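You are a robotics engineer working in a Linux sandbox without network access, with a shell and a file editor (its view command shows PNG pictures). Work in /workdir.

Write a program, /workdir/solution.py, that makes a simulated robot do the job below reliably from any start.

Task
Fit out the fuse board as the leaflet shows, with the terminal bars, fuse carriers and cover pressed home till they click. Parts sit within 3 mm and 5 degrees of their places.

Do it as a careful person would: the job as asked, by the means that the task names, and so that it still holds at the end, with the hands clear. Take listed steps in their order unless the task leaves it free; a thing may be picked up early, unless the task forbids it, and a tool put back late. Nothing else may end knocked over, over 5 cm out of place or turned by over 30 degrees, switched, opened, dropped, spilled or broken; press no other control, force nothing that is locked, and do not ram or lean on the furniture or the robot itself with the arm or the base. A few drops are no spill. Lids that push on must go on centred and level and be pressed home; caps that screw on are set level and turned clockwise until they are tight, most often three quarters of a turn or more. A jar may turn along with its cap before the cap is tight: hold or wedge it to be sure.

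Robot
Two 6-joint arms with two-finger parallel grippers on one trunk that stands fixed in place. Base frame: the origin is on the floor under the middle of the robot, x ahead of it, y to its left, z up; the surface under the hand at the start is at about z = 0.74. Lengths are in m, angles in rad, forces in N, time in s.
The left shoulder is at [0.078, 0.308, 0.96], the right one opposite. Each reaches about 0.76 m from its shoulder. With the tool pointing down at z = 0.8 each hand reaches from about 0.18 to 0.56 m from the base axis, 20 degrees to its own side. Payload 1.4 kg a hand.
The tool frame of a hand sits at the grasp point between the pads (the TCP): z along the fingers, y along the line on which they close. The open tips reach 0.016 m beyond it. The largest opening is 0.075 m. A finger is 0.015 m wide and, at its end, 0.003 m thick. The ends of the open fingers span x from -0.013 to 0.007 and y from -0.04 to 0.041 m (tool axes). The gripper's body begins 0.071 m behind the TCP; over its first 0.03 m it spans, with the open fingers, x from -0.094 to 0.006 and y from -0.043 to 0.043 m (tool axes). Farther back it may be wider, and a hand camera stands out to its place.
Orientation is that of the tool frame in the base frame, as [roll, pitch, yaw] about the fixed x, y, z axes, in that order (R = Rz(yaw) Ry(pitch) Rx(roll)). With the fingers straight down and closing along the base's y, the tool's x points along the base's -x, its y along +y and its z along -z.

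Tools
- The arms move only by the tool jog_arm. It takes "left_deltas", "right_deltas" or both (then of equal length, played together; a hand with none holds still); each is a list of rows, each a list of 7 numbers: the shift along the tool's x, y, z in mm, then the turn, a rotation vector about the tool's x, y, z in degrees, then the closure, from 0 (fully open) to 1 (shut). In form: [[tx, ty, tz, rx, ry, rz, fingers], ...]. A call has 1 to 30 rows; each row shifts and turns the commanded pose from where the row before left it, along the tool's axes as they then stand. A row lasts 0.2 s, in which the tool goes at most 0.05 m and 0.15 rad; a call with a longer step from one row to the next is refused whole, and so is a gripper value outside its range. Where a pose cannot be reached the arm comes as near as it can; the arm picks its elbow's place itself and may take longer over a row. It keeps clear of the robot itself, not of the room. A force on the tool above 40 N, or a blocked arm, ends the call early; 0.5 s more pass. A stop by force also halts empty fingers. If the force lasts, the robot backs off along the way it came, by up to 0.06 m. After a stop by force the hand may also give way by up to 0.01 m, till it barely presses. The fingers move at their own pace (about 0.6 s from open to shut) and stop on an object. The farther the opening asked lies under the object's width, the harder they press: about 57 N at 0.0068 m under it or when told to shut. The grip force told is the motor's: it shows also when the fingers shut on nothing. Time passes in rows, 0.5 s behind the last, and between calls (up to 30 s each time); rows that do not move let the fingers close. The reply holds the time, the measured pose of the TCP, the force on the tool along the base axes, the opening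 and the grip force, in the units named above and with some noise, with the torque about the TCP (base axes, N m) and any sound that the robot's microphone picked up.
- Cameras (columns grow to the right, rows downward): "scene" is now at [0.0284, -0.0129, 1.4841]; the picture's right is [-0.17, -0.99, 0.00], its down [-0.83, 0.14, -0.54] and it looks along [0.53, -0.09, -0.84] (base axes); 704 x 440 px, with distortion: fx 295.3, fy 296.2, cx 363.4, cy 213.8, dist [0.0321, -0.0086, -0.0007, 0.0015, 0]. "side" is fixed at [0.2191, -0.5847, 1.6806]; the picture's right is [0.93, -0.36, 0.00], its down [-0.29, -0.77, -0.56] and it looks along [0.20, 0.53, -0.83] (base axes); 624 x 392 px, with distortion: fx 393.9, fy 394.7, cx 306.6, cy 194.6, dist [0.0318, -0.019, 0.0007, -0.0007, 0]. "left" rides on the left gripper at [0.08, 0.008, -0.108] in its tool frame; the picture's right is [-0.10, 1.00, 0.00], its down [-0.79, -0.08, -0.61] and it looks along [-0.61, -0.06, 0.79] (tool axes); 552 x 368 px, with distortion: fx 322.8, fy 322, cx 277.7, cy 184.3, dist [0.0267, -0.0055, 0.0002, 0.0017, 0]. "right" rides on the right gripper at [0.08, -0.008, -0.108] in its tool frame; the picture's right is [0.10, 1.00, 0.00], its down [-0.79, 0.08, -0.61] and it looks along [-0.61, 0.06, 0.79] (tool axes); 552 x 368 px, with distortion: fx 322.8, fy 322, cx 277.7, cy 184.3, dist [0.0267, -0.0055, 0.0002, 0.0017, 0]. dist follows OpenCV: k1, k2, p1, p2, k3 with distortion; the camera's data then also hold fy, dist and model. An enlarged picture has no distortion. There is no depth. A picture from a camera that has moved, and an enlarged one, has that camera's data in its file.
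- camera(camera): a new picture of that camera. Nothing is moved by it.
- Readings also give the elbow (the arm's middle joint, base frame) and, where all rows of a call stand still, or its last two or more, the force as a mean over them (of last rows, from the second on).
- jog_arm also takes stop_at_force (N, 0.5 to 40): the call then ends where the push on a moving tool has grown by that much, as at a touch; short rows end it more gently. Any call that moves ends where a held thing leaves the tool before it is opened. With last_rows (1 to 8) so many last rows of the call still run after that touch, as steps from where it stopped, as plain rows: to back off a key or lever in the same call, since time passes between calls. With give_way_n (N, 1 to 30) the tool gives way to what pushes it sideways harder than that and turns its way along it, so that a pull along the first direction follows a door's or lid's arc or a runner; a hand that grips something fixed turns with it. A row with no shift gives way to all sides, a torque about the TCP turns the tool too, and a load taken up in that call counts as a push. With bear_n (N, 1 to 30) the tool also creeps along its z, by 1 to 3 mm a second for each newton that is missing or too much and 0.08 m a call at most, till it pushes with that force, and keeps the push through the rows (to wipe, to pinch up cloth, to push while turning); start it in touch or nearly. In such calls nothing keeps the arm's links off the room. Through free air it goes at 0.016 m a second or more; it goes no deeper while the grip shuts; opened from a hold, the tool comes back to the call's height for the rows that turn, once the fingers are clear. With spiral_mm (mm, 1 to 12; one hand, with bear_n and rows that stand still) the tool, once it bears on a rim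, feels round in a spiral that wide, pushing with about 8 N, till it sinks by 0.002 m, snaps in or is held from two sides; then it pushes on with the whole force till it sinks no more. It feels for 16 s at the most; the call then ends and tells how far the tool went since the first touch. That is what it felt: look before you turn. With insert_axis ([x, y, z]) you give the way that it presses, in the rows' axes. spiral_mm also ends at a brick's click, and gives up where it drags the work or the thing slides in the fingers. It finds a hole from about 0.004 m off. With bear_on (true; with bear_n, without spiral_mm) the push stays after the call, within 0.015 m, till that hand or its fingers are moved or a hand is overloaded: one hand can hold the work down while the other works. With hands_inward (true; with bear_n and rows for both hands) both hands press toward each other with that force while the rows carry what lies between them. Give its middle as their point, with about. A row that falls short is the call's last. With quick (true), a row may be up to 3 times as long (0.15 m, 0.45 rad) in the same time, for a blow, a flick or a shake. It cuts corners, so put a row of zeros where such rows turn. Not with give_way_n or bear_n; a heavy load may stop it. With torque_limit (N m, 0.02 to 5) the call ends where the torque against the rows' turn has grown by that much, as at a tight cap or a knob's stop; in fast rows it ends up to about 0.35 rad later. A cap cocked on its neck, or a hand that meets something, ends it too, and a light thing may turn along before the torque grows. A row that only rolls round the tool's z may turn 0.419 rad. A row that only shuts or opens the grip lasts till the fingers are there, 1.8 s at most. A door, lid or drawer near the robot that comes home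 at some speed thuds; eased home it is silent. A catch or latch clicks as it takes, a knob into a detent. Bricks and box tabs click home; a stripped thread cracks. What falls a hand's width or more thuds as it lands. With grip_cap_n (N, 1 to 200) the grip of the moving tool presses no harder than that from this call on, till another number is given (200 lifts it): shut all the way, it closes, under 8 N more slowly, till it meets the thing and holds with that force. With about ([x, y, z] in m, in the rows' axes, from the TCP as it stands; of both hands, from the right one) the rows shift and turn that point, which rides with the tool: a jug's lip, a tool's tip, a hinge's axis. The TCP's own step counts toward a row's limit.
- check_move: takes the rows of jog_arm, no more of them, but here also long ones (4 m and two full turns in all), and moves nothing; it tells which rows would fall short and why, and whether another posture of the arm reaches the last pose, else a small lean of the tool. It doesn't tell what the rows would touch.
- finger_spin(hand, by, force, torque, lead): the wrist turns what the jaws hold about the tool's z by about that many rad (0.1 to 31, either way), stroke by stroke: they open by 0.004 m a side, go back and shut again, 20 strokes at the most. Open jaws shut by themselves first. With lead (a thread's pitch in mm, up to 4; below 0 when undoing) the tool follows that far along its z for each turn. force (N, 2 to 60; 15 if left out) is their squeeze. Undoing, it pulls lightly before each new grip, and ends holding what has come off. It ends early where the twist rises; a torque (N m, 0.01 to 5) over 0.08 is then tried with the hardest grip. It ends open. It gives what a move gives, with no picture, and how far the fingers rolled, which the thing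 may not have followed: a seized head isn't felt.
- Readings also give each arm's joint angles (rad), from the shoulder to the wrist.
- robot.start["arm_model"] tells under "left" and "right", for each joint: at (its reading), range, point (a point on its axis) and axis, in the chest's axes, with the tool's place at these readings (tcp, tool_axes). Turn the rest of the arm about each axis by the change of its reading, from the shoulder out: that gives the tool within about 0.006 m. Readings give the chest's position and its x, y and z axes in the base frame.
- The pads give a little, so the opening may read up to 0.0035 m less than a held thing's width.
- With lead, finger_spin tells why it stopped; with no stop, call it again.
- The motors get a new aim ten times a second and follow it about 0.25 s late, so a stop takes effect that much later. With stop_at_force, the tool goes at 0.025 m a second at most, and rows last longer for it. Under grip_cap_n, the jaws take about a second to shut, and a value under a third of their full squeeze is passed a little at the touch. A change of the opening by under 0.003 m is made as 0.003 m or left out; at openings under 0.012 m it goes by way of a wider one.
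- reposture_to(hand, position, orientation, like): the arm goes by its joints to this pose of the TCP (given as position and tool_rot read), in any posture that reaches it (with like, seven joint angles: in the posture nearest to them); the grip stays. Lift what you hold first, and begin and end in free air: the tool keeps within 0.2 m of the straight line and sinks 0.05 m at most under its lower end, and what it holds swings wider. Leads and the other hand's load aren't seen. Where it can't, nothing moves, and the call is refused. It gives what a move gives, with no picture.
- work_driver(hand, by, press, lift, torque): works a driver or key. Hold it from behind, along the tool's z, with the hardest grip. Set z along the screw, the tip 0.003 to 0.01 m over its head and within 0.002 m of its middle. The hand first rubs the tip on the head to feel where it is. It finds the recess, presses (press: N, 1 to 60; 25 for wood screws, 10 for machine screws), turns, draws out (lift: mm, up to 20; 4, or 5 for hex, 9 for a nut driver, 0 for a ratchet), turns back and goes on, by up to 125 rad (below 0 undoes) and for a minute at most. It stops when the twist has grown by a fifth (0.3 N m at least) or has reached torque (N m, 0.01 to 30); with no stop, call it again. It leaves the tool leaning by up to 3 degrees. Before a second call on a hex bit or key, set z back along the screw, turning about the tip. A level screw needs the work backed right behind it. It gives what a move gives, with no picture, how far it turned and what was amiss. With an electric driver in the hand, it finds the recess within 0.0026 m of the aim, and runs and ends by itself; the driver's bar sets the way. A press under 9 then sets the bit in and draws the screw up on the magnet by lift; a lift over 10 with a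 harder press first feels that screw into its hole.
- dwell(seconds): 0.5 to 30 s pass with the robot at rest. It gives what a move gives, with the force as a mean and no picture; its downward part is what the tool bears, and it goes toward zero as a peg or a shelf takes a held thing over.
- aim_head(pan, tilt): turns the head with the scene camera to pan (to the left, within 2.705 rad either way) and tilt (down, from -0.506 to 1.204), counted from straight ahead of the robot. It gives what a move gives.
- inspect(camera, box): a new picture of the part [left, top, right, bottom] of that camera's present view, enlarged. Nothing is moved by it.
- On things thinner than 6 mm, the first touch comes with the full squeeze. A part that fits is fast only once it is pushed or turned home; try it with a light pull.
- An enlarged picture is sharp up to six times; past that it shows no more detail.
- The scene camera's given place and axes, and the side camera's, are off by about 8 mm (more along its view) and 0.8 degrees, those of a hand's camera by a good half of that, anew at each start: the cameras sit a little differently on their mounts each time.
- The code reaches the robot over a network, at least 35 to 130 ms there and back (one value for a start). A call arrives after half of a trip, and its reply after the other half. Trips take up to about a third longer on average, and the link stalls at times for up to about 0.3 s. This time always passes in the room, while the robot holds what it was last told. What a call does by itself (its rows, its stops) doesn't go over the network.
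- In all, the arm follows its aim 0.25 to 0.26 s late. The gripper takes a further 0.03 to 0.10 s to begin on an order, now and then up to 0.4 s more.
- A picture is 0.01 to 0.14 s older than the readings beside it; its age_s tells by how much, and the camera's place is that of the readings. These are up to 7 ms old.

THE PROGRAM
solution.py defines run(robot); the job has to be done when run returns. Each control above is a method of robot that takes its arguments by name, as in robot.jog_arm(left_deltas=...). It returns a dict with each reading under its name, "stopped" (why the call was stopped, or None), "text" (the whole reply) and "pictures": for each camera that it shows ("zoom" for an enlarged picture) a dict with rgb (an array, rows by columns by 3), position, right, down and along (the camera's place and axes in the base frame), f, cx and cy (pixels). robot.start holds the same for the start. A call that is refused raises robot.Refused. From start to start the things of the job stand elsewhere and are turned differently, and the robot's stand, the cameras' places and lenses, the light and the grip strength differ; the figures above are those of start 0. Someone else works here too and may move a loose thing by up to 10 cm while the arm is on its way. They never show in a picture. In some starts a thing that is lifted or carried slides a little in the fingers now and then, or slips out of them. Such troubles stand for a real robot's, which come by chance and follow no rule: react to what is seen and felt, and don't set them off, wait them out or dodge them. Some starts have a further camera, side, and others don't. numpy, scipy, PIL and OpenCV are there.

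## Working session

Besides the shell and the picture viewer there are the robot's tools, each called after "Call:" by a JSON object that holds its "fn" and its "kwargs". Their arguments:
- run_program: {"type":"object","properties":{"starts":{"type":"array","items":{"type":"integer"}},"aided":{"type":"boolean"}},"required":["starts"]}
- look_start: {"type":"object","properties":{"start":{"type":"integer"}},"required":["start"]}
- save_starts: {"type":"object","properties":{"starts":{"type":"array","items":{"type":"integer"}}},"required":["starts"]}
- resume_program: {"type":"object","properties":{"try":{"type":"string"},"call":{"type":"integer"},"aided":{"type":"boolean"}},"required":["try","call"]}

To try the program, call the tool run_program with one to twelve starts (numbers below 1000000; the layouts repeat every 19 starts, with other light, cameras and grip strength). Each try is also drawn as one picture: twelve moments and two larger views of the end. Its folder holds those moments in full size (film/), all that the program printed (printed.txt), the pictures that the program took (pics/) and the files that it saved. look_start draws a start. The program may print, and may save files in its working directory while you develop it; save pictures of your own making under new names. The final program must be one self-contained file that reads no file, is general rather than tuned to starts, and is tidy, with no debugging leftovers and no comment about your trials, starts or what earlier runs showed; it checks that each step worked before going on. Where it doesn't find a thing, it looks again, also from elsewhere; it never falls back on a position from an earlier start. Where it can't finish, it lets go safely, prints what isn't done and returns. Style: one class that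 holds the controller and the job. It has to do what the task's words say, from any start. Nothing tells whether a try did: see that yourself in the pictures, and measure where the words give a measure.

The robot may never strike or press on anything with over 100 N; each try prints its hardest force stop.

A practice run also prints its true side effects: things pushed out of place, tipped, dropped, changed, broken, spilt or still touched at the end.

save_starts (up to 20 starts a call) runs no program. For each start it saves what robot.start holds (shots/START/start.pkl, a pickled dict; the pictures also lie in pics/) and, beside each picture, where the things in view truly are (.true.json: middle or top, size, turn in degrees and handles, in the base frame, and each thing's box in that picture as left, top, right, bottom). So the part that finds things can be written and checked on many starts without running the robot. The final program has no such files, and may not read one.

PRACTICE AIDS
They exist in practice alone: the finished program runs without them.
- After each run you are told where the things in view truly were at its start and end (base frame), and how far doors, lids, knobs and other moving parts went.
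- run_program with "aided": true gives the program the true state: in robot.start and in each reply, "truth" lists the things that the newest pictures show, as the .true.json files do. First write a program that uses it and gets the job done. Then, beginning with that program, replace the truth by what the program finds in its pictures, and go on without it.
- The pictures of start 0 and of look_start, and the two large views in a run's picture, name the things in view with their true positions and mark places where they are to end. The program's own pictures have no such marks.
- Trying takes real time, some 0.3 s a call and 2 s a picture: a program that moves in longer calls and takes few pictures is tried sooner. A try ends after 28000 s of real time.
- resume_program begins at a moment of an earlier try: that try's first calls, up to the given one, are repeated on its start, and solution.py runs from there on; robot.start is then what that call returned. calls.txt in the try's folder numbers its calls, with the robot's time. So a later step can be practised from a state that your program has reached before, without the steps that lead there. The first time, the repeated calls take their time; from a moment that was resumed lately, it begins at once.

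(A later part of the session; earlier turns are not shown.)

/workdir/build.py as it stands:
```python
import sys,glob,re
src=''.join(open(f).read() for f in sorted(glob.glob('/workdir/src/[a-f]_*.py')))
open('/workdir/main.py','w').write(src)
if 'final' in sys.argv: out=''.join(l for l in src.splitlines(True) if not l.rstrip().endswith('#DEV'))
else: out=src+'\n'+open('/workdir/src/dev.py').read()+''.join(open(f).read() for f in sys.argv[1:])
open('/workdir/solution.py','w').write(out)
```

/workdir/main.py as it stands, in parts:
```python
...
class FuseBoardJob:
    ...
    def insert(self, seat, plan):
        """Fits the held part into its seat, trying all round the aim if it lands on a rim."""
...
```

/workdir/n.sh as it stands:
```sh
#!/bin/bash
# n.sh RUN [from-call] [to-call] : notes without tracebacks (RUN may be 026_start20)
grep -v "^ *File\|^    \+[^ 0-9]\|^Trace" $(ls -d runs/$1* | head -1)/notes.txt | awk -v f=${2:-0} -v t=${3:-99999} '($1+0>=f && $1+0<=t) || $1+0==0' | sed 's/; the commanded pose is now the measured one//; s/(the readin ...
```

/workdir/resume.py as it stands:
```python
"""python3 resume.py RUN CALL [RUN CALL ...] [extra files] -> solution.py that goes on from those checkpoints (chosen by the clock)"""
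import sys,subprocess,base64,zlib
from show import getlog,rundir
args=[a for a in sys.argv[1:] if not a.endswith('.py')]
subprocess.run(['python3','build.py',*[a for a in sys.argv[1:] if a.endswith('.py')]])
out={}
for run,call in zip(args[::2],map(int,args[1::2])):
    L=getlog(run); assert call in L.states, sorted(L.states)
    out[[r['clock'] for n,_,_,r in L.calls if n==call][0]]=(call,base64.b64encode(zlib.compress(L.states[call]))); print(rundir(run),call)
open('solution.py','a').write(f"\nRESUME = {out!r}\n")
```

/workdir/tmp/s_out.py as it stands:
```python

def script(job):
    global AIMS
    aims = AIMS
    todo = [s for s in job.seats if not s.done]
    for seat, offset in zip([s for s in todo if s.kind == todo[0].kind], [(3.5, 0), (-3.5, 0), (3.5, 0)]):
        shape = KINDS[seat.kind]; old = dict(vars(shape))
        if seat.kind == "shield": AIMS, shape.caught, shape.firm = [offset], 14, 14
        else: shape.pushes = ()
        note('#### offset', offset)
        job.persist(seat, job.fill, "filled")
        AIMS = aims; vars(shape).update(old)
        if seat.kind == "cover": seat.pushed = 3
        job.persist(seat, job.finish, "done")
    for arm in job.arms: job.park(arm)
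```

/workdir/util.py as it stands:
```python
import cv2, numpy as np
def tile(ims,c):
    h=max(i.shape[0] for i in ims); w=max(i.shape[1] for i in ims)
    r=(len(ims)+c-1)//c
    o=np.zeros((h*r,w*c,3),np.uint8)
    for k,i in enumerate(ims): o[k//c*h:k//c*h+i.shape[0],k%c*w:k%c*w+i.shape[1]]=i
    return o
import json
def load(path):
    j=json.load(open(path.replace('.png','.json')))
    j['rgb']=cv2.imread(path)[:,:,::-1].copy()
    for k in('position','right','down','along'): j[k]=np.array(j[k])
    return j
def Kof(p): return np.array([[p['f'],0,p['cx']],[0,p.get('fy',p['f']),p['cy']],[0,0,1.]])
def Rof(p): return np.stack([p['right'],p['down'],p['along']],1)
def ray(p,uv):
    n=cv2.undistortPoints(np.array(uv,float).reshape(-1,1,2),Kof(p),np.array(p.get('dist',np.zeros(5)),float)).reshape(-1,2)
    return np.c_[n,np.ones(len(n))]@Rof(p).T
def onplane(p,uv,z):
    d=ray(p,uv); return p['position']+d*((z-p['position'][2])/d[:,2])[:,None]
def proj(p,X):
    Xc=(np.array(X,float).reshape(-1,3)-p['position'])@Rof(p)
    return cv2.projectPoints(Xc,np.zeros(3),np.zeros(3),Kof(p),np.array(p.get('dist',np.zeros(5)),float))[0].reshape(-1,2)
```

```bash
cd /workdir; cp solution.py tmp/sol_059_final.py; cat tmp/ends.py; ls runs/059_start170 runs/059_start170/film; python3 tmp/ends.py 059
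```

```text
import sys,cv2,glob,numpy as np
sys.path.insert(0,'/workdir')
from util import tile
ims=[]
for d in sorted(glob.glob(f'runs/{sys.argv[1]}_*')):
    im=cv2.imread(sorted(glob.glob(d+'/film/*.png'))[-1])[60:300,170:520]
    im=cv2.resize(im,None,fx=1.4,fy=1.4,interpolation=cv2.INTER_CUBIC); cv2.putText(im,d[-8:],(3,14),0,.5,(0,0,255)); ims.append(im)
cv2.imwrite('tmp/a.png',tile(ims,4))
ims=[]
for d in sorted(glob.glob(f'runs/{sys.argv[1]}_*')):
    im=cv2.imread(sorted(glob.glob(d+'/pics/*_zoom.png'),key=lambda f:int(f.split('/')[-1].split('_')[0]))[-1])
    im=cv2.resize(im,(490,327),interpolation=cv2.INTER_AREA); cv2.putText(im,d[-8:],(3,14),0,.5,(0,0,255)); ims.append(im)
cv2.imwrite('tmp/b.png',tile(ims,4))
runs/059_start170:
calls.txt
film
film.png
pics
printed.txt
solution.py

runs/059_start170/film:
00_0s.png
01_43s.png
02_131s.png
03_207s.png
04_356s.png
05_519s.png
06_844s.png
07_1214s.png
08_1501s.png
09_1753s.png
10_2159s.png
11_2483s.png
```

View /workdir/tmp/a.png

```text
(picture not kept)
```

```bash
cd /workdir; cmp solution.py runs/059_start170/solution.py && echo same; head -c 1500 runs/059_start177/calls.txt; echo; ls runs/059_start177/pics | tail -5; for d in runs/059_*; do echo $d $(grep -c -i "click\|snap" $d/calls.txt) $(grep -c -i "thud" $d/calls.txt); done; grep -n -i "force\|stop" runs/059_start177/calls.txt | cut -c1-300 | head
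```

```text
same
1 0.8 s reposture_to
2 1.9 s jog_arm
3 3.1 s jog_arm
4 3.1 s inspect
5 4.3 s jog_arm
6 4.4 s inspect
7 5.6 s jog_arm
8 5.6 s inspect
9 7.8 s jog_arm
10 8.6 s reposture_to
11 9.7 s jog_arm
12 11.5 s jog_arm
13 11.5 s inspect
14 12.7 s jog_arm
15 12.8 s inspect
16 13.9 s jog_arm
17 14.0 s inspect
18 16.3 s jog_arm
19 17.4 s aim_head
20 17.4 s inspect
21 19.5 s inspect
22 24.0 s reposture_to
23 30.1 s jog_arm
24 30.2 s inspect
25 33.6 s jog_arm
26 33.7 s inspect
27 39.2 s jog_arm
28 39.2 s inspect
29 41.9 s jog_arm
30 47.9 s jog_arm
31 48.6 s reposture_to
32 55.2 s jog_arm
33 55.2 s inspect
34 60.3 s jog_arm
35 60.3 s inspect
36 66.5 s jog_arm
37 66.5 s inspect
38 68.9 s jog_arm
39 74.6 s jog_arm
40 74.7 s inspect
41 74.7 s inspect
42 74.8 s inspect
43 109.6 s jog_arm
44 110.3 s jog_arm
45 112.1 s jog_arm
46 112.1 s inspect
47 116.7 s jog_arm
48 116.8 s inspect
49 121.7 s jog_arm
50 123.0 s jog_arm
51 125.6 s jog_arm
52 126.8 s jog_arm
53 132.8 s jog_arm
54 134.5 s jog_arm
55 136.5 s jog_arm
56 139.0 s jog_arm
57 140.4 s jog_arm
58 141.1 s jog_arm
59 142.5 s jog_arm
60 144.8 s jog_arm
61 146.7 s jog_arm
62 153.3 s jog_arm
63 154.3 s jog_arm
64 155.2 s reposture_to
65 162.1 s jog_arm
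66 165.1 s jog_arm
67 166.8 s jog_arm
68 166.9 s inspect
69 170.8 s jog_arm
70 170.8 s inspect
71 175.9 s jog_arm
72 177.2 s jog_arm
73 179.2 s jog_arm
74 181.4 s jog_arm
75 187.9 s jog_arm
76 194.1 s jog_arm
77 195.4 s jog_arm
78 197.4 s jog_arm
79 199.2 s jog_arm
80 199.2 s inspect
81 203.8 s jog_a
745_zoom.png
749_zoom.json
749_zoom.png
752_zoom.json
752_zoom.png
runs/059_start167 0 0
runs/059_start168 0 0
runs/059_start169 0 0
runs/059_start170 0 0
runs/059_start171 0 0
runs/059_start172 0 0
runs/059_start173 0 0
runs/059_start174 0 0
runs/059_start175 0 0
runs/059_start176 0 0
runs/059_start177 0 0
runs/059_start178 0 0
```

View /workdir/tmp/b.png

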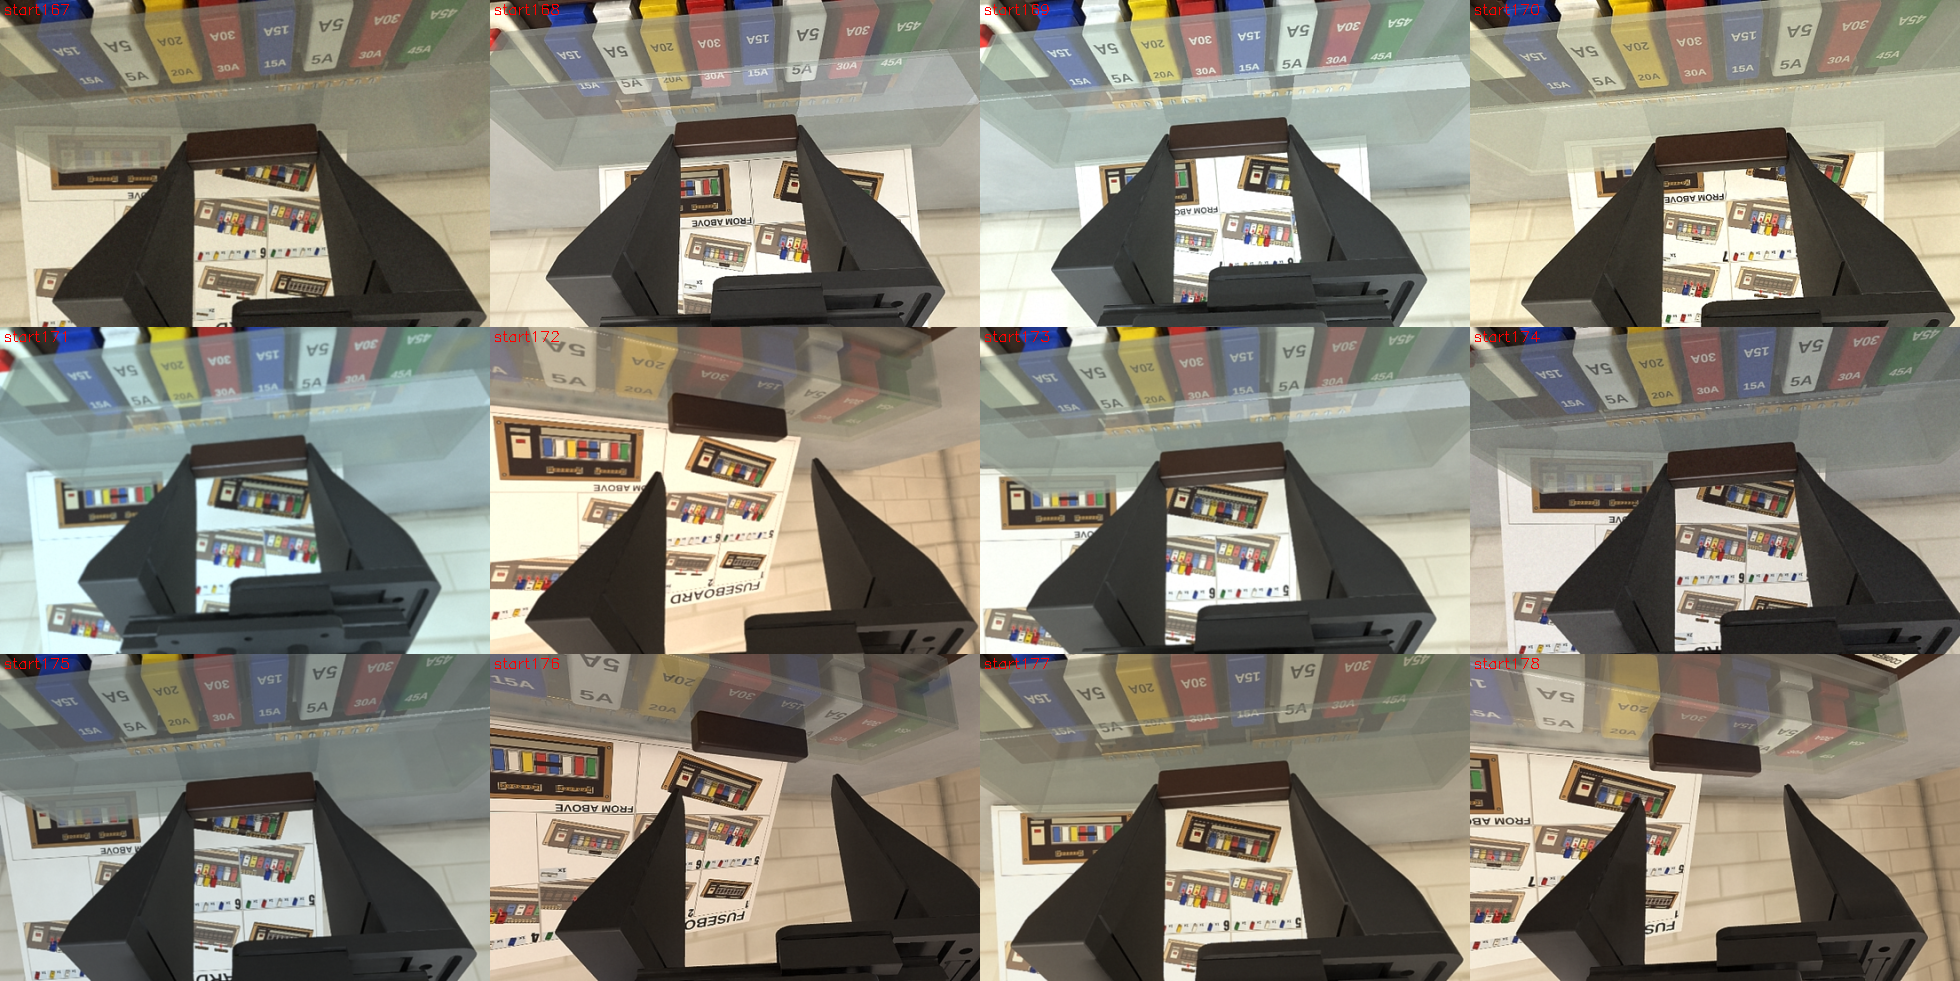

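```bash
cd /workdir; cat runs/059_start177/pics/752_zoom.json; echo; grep -n "def seats" -A22 src/b_models.py; sed -n 1,25p src/b_models.py; cat runs/059_start177/printed.txt | head -20
```

```text
{"position": [0.41, 0.0333, 0.9562], "right": [0.0072, 1.0, -0.0039], "down": [0.4963, -0.0003, 0.8682], "along": [0.8682, -0.0082, -0.4963], "f": 328.0, "cx": 278.7, "cy": 186.4, "age_s": 0.035}
117:def seats():
118-    """The parts' places on the board, in the leaflet's order."""
119-    def seat(name, kind, colour, position, yaw=0):
120-        return Record(name=name, kind=kind, colour=colour, pose=frame(position) @ spin(z=yaw),
121-                      filled=False, done=False, pushed=0, fitting=None)
122-    bars = [seat(f"terminal bar {n + 1}", "bar", "brass", (x, CLIPS_Y, HOUSING_TOP + 2.9), 90)
123-            for n, x in enumerate(CLIPS_X)]
124-    ways = [seat(f"{colour} {kind} of way {n + 1}", kind, colour, (WAYS_X + WAY_PITCH * (n - 3.5), WAYS_Y, z))
125-            for kind, z in (("shield", POCKET_FLOOR), ("carrier", POCKET_FLOOR + 14))
126-            for n, colour in enumerate(WAY_COLOURS)]
127-    return [*bars, *ways, seat("cover", "cover", "brown", (WAYS_X, WAYS_Y, HOUSING_TOP))]
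128-
129-
130-def top_of(kind):
131-    return KINDS[kind].base + KINDS[kind].size[2]
132-
133-
134-def middle_of(kind):
135-    return frame((0, 0, top_of(kind) - KINDS[kind].size[2] / 2))
136-
137-
138-def resting_poses(kind):
139-    """The six ways in which a part can lie on the table, with its middle over the origin."""
# ---------------------------------------------------------------- what the things look like

RGB = dict(table=(155, 160, 152), wood=(185, 145, 85), housing=(75, 58, 52), frame=(45, 30, 25),
           cream=(225, 220, 185), paper=(240, 238, 215), brass=(205, 160, 55), brown=(75, 45, 35),
           green=(40, 130, 50), red=(190, 35, 30), white=(235, 235, 225), blue=(40, 60, 170),
           yellow=(225, 190, 30), clear=(125, 138, 132), steel=(170, 165, 160))
WAY_COLOURS = ("green", "red", "white", "blue", "red", "yellow", "white", "blue")

# The board's frame: x to the right, y away from the robot, z up from the table.
WAYS_X, WAYS_Y, WAY_PITCH, WAYS_TOP = -30.0, -12.6, 28.0, 45.9
CLIPS_X, CLIPS_Y, CLIPS_TOP = (-90.0, 30.0), 52.3, 45.5
HOUSING_TOP, POCKET_FLOOR = 35.5, 41.0

# A part's frame stands under the middle of its body, and the fingers close along its x.
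# size: the body (the cover's handle), which begins at the height `base`; below: how far it
# reaches under its frame; weight: in N; tip: the fingertips' height in a grip; slants: by how
# much the closing fingers may have to tip and turn it; leans, tilts: how the hand may lean and
# the part be tilted while it is fitted; entry: the height over its seat at which it clears all
# rims; caught: the height under which it has surely entered; firm: that under which it may be
# let go; pushes: in N, while it is held; release: how far the fingers open beside it in its
# seat; press: the height and the opening at which the fingertips press it home; patience: how
# often they do so before it is taken out again.
KINDS = dict(
    bar=Record(size=(10.0, 80.0, 14.0), base=0.0, below=0.0, radius=0.3, weight=0.8, tip=5.0,
               slants=((8, 0), (14, 0), (20, 0), (0, 20), (8, 20), (14, 20)),
white carrier of way 3: the white carrier of way 3 is not home
The fuse board is fitted out.
```

```bash
cd /workdir; cat > tmp/bars_end.py <<'EOF'
import sys,cv2,glob,json,numpy as np
sys.path.insert(0,'/workdir')
from util import tile
# board origin in the base frame: way 1 at (0.528,0.128) is board (-128,-12.6)
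def base(x,y,z): return np.array([0.528+(y+12.6)/1000, -x/1000, 0.74+z/1000])
ims=[]
for d in sorted(glob.glob(f'runs/{sys.argv[1]}_*')):
    fs=sorted(glob.glob(d+'/pics/*_zoom.json'),key=lambda f:int(f.split('/')[-1].split('_')[0]))
    row=[]
    for cx in (-90,30):
        best=None
        for f in fs[int(len(fs)*0.5):]:
            j=json.load(open(f)); p=np.array(j['position'])
            if p[2]>1.2: continue
            R=np.array([j['right'],j['down'],j['along']])
            pts=np.array([base(cx+a,52.3+b,z) for a in(-52,52) for b in(-12,12) for z in(36,58)])
            c=(pts-p)@R.T
            if c[:,2].min()<0.05: continue
            px=c[:,:2]/c[:,2:]*j['f']+(j['cx'],j['cy'])
            im=cv2.imread(f[:-5]+'.png'); h,w=im.shape[:2]
            lo,hi=px.min(0)-25,px.max(0)+25
            lo=np.clip(lo,0,(w,h)).astype(int); hi=np.clip(hi,0,(w,h)).astype(int)
            if (hi-lo).min()<30: continue
            crop=im[lo[1]:hi[1],lo[0]:hi[0]]
            hsv=cv2.cvtColor(crop,cv2.COLOR_BGR2HSV)
            m=((hsv[...,0]>15)&(hsv[...,0]<30)&(hsv[...,1]>90)&(hsv[...,1]<190)&(hsv[...,2]>120)).astype(np.uint8)
            n,lab,st,_=cv2.connectedComponentsWithStats(m)
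            s=max([a for x,y,ww,hh,a in st[1:] if ww>2.5*hh],default=0)
            if best is None or s>best[0]: best=(s,crop,f)
        im=cv2.resize(best[1],(490,240),interpolation=cv2.INTER_CUBIC); cv2.putText(im,d[-3:]+' '+best[2].split('/')[-1][:4]+f' x{cx}',(3,14),0,.5,(0,0,255)); ims.append(im)
cv2.imwrite('tmp/a.png',tile(ims,4))
EOF
python3 tmp/bars_end.py 059
```

```text
(no output)
```

View /workdir/tmp/a.png

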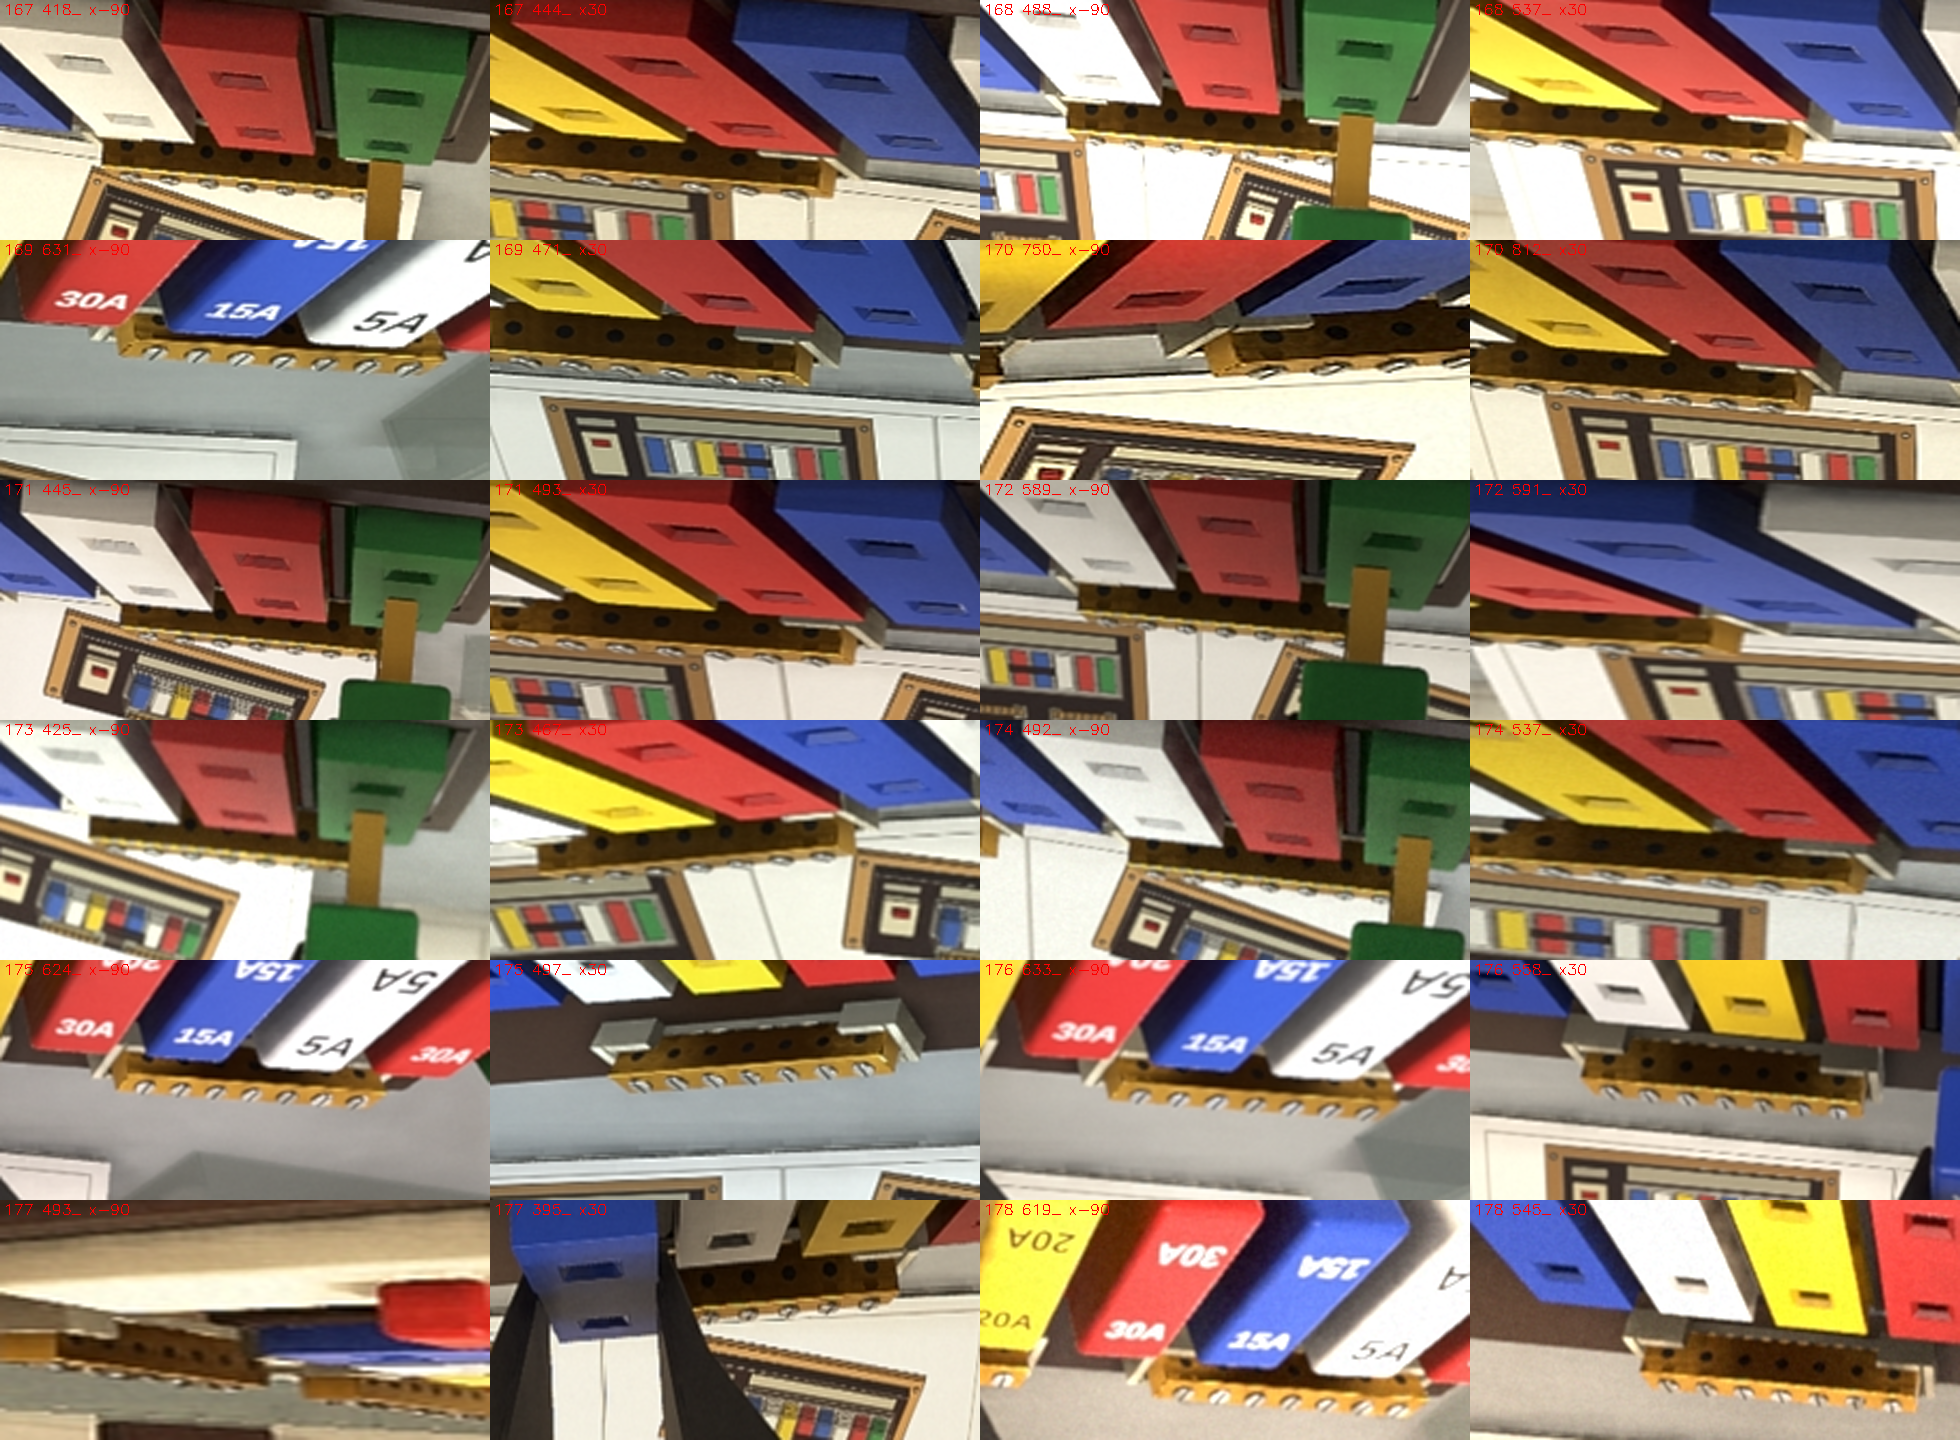

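```bash
cd /workdir; ./n.sh 057_start155 640 700 | grep -i checkpoint; grep -n "reposture_to" runs/059_start177/calls.txt | tr '\n' ';' | cut -c1-1500; echo; python3 resume.py 057_start155 301 tmp/s_out.py
```

```text
 641  1275 checkpoint
 698  1388 checkpoint
1:1 0.8 s reposture_to;10:10 8.6 s reposture_to;22:22 24.0 s reposture_to;31:31 48.6 s reposture_to;64:64 155.2 s reposture_to;110:110 269.4 s reposture_to;167:167 401.5 s reposture_to;308:308 648.7 s reposture_to;363:363 752.8 s reposture_to;387:387 802.3 s reposture_to;413:413 855.9 s reposture_to;422:422 874.2 s reposture_to;439:439 911.3 s reposture_to;474:474 983.8 s reposture_to;490:490 1009.8 s reposture_to;492:492 1015.2 s reposture_to;494:494 1020.6 s reposture_to;505:505 1045.7 s reposture_to;521:521 1082.6 s reposture_to;653:653 1347.8 s reposture_to;

/workdir/runs/057_start155 301
```

Call:
{"fn": "resume_program", "kwargs": {"try": "057_start155", "call": 301}}

```text
start 155: the program ran to its end; ended at 856 s after 130 calls; force stops 0; side effects: none; picture: runs/060_start155/film.png
truly, at the start (base frame, m): green fuse shield middle [0.391, 0.178, 0.747], turned -110.0 degrees; red fuse shield middle [0.48, 0.28, 0.747], turned -76.0 degrees; white fuse shield middle [0.456, 0.426, 0.747], turned -110.0 degrees; blue fuse shield middle [0.4, 0.233, 0.747], turned -93.0 degrees; red fuse shield middle [0.58, 0.292, 0.747], turned -75.0 degrees; yellow fuse shield middle [0.435, 0.346, 0.747], turned -66.0 degrees; white fuse shield middle [0.621, 0.382, 0.747], turned -122.0 degrees; blue fuse shield middle [0.579, 0.241, 0.747], turned -80.0 degrees; green fuse carrier middle [0.428, -0.414, 0.767], turned -72.0 degrees; red fuse carrier middle [0.379, -0.266,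 0.767], turned -72.0 degrees; white fuse carrier middle [0.471, -0.29, 0.767], turned -72.0 degrees; blue fuse carrier middle [0.412, -0.365, 0.767], turned -72.0 degrees; red fuse carrier middle [0.504, -0.389, 0.767], turned -72.0 degrees; yellow fuse carrier middle [0.455, -0.241, 0.767], turned -72.0 degrees; white fuse carrier middle [0.396, -0.316, 0.767], turned -72.0 degrees; blue fuse carrier middle [0.488, -0.34, 0.767], turned -72.0 degrees
truly, at the end (base frame, m): green fuse shield middle [0.528, 0.128, 0.788], turned -90.0 degrees; red fuse shield middle [0.528, 0.016, 0.788], turned -90.0 degrees; white fuse shield middle [0.528, 0.072, 0.788], turned -90.0 degrees; blue fuse shield middle [0.528, 0.044, 0.788], turned -90.0 degrees; red fuse shield middle [0.528, 0.1, 0.788], turned -90.0 degrees; yellow fuse shield middle [0.528, -0.012, 0.788], turned -90.0 degrees; white fuse shield middle [0.528, -0.04, 0.788], turned -90.0 degrees; blue fuse shield middle [0.528, -0.068, 0.788], turned -90.0 degrees; green fuse carrier middle [0.428, -0.414, 0.767], turned -72.0 degrees; red fuse carrier middle [0.379, -0.266, 0.767], turned -72.0 degrees; white fuse carrier middle [0.471, -0.29, 0.767], turned -72.0 degrees; blue fuse carrier middle [0.412, -0.365, 0.767], turned -72.0 degrees; red fuse carrier middle [0.504, -0.389, 0.767], turned -72.0 degrees; yellow fuse carrier middle [0.455, -0.241, 0.767], turned -72.0 degrees; white fuse carrier middle [0.396, -0.316, 0.767], turned -72.0 degrees; blue fuse carrier middle [0.488, -0.34, 0.767], turned -72.0 degrees
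yellow shield of way 6: taking it out to fit it anew
```

```bash
cd /workdir; ./n.sh 057_start155 641 700 | grep -i "==\|checkpoint"; python3 resume.py 057_start155 641 tmp/s_out.py
```

```text
 641  1275 checkpoint
 641  1275 == move [731.0 295.6 740.0] [0.0 0.0 1.0] left (60, 0, 0) 74.50 62.37 to [360.0 120.0 740.0] [0.0 0.0 1.0] [0.8 -0.2 -0.5] [0.9 0.0 -0.5]
 664  1326 == cover left 30 0 0 74.50 12.50 tilt 0.00
 698  1388 checkpoint
 698  1388 == push cover left False 75 [-5.9 -44.7 -14.2] 18.98
/workdir/runs/057_start155 641
```

Call:
{"fn": "resume_program", "kwargs": {"try": "057_start155", "call": 641}}

```text
start 155: the program ran to its end; ended at 1505 s after 123 calls; force stops 0; side effects: none; picture: runs/061_start155/film.png
truly, at the start (base frame, m): green fuse shield middle [0.391, 0.178, 0.747], turned -110.0 degrees; red fuse shield middle [0.48, 0.28, 0.747], turned -76.0 degrees; white fuse shield middle [0.456, 0.426, 0.747], turned -110.0 degrees; blue fuse shield middle [0.4, 0.233, 0.747], turned -93.0 degrees; red fuse shield middle [0.58, 0.292, 0.747], turned -75.0 degrees; yellow fuse shield middle [0.435, 0.346, 0.747], turned -66.0 degrees; white fuse shield middle [0.621, 0.382, 0.747], turned -122.0 degrees; blue fuse shield middle [0.579, 0.241, 0.747], turned -80.0 degrees; green fuse carrier middle [0.428, -0.414, 0.767], turned -72.0 degrees; red fuse carrier middle [0.379, -0.266, 0.767], turned -72.0 degrees; white fuse carrier middle [0.471, -0.29, 0.767], turned -72.0 degrees; blue fuse carrier middle [0.412, -0.365, 0.767], turned -72.0 degrees; red fuse carrier middle [0.504, -0.389, 0.767], turned -72.0 degrees; yellow fuse carrier middle [0.455, -0.241, 0.767], turned -72.0 degrees; white fuse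 carrier middle [0.396, -0.316, 0.767], turned -72.0 degrees; blue fuse carrier middle [0.488, -0.34, 0.767], turned -72.0 degrees
truly, at the end (base frame, m): green fuse shield middle [0.528, 0.128, 0.788], turned -90.0 degrees; red fuse shield middle [0.528, 0.016, 0.788], turned -90.0 degrees; white fuse shield middle [0.528, 0.072, 0.788], turned -90.0 degrees; blue fuse shield middle [0.528, 0.044, 0.788], turned -90.0 degrees; red fuse shield middle [0.528, 0.1, 0.788], turned -90.0 degrees; yellow fuse shield middle [0.528, -0.012, 0.788], turned -90.0 degrees; white fuse shield middle [0.528, -0.04, 0.788], turned -90.0 degrees; blue fuse shield middle [0.528, -0.068, 0.788], turned -90.0 degrees; green fuse carrier middle [0.528, 0.129, 0.796], turned -90.0 degrees; red fuse carrier middle [0.528, 0.101, 0.796], turned -90.0 degrees; white fuse carrier middle [0.528, 0.073, 0.796], turned -90.0 degrees; blue fuse carrier middle [0.528, -0.068, 0.796], turned -91.0 degrees; red fuse carrier middle [0.528, 0.017, 0.796], turned -90.0 degrees; yellow fuse carrier middle [0.528, -0.011, 0.796], turned -90.0 degrees; white fuse carrier middle [0.528, -0.039, 0.796], turned -90.0 degrees; blue fuse carrier middle [0.528, 0.045, 0.796], turned -90.0 degrees
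cover: taking it out to fit it anew
```

```bash
cd /workdir; ./n.sh 061_start155 | grep -v "settle\|board\|held\|loose" | tail -40 | cut -c1-170; python3 build.py final; cmp solution.py tmp/sol_059_final.py && echo "final restored, identical to run 059"
python3 - <<'EOF'
import ast,re
src=open('solution.py').read(); t=ast.parse(src)
names=[n.name for n in ast.walk(t) if isinstance(n,(ast.FunctionDef,ast.ClassDef))]
for n in t.body:
    if isinstance(n,ast.Assign):
        names+=[x.id for tg in n.targets for x in ast.walk(tg) if isinstance(x,ast.Name)]
    if isinstance(n,(ast.Import,ast.ImportFrom)): names+=[a.asname or a.name for a in n.names]
print('unused:',[n for n in names if len(re.findall(r'\b'+n+r'\b',src))<2])
EOF
grep -n -i "trial\|start [0-9]\|earlier run\|debug\|todo" solution.py; grep -n "print(" solution.py
```

```text
 641     0 #### offset (3.5, 0)
 642  1275 checkpoint
 642  1275 == move [731.0 295.6 740.0] [0.0 0.0 1.0] left (60, 0, 0) 74.50 62.37 to [360.0 120.0 740.0] [0.0 0.0 1.0] [0.8 -0.2 -0.5] [0.9 0.0 -0.5]
 655  1305 gripped [0.3 0.1 1.9] 59.20
 662  1324 bear 2 [0.0 0.0] [-0.2 1.2 0.6] [-1.4 0.9 -0.0] [0.0 0.3 0.4] None
 663  1324 eased [-1.6 -0.0 -1.0]
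 665  1328 == cover left 30 0 0 74.50 12.50 tilt 0.00
 672  1339 gripped [1.0 -0.3 1.3] 59.30
 689  1373 bear 4 [0.0 0.0] [-0.8 1.1 2.0] [1.5 0.1 2.3] [-0.1 0.2 0.0] False
 690  1374 eased [2.0 0.3 0.7]
 695  1381 checkpoint
 697  1382 seated 0.70 0.96 [0.9 -0.6 0.9 -1.2 0.9 1.0]
 699  1388 == out cover [0.2 0.5 -0.4]
 710  1410 bear 2 [0.0 0.0] [-0.6 1.0 2.2] [-1.7 0.7 0.8] [-0.1 0.5 0.0] None
 711  1410 eased [-1.6 0.7 -0.1]
 714  1415 checkpoint
 714  1415 == cover left 30 0 0 74.50 12.50 tilt 0.00
 722  1427 gripped [0.4 -0.2 1.2] 59.30
 739  1461 bear 4 [0.0 0.0] [-0.2 -0.2 2.4] [1.4 0.4 1.8] [-0.1 0.2 -0.0] False
 740  1463 bear 9 [0.0 0.0] [-2.9 1.3 6.4] [1.1 -0.1 4.1] [-0.1 0.4 0.1] False
 741  1464 bear 14 [0.0 0.0] [-2.2 0.8 13.4] [0.2 1.0 5.1] [-0.2 0.5 0.0] False
 742  1466 bear 19 [0.0 0.0] [0.2 -0.6 20.2] [-0.7 2.1 6.8] [-0.2 0.6 0.2] False
 743  1468 eased [2.4 0.5 0.3]
 745  1472 == push cover left False 75 [-5.9 -44.7 -14.2] 18.99
 749  1476 seated 0.66 0.96 [0.7 0.1 0.8 -1.4 0.4 0.5]
 751  1482 down [1.1 0.1 2.4]
 752  1483 bear 4 [0.0 0.0] [-1.2 0.3 3.6] [0.4 0.7 3.4] [-0.0 -0.2 0.1] False
 753  1485 bear 10 [0.0 0.0] [-0.6 0.8 10.3] [1.2 0.3 5.2] [-0.1 -0.7 0.3] False
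 754  1486 bear 14 [0.0 0.0] [-0.5 0.7 14.0] [2.7 1.6 6.2] [-0.5 -1.1 0.1] False
 755  1488 bear 18 [0.0 0.0] [1.1 0.6 17.4] [3.2 1.9 6.9] [-0.5 -1.3 0.3] False
 756  1490 TEXT heard: snap / stopped in row 4 (left hand): the arm was blocked (hand on something outside)
 757  1491 bear 21 [0.0 0.0] [-4.0 3.7 -1.0] [10.3 2.3 1.5] [-0.6 -3.3 0.0] True
 764  1505 cpu 20.28 MB 184.53
final restored, identical to run 059
unused: ['__init__']
1665:                print(f"{seat.name}: {mishap}")
1749:            print(f"{seat.name}: taking it out to fit it anew")
1831:                print(f"{seat.name}: {mishap}")
1843:            print(f"Stopping: {mishap}.")
1851:        print("Not done: " + ", ".join(missing) + "." if missing else "The fuse board is fitted out.")
```

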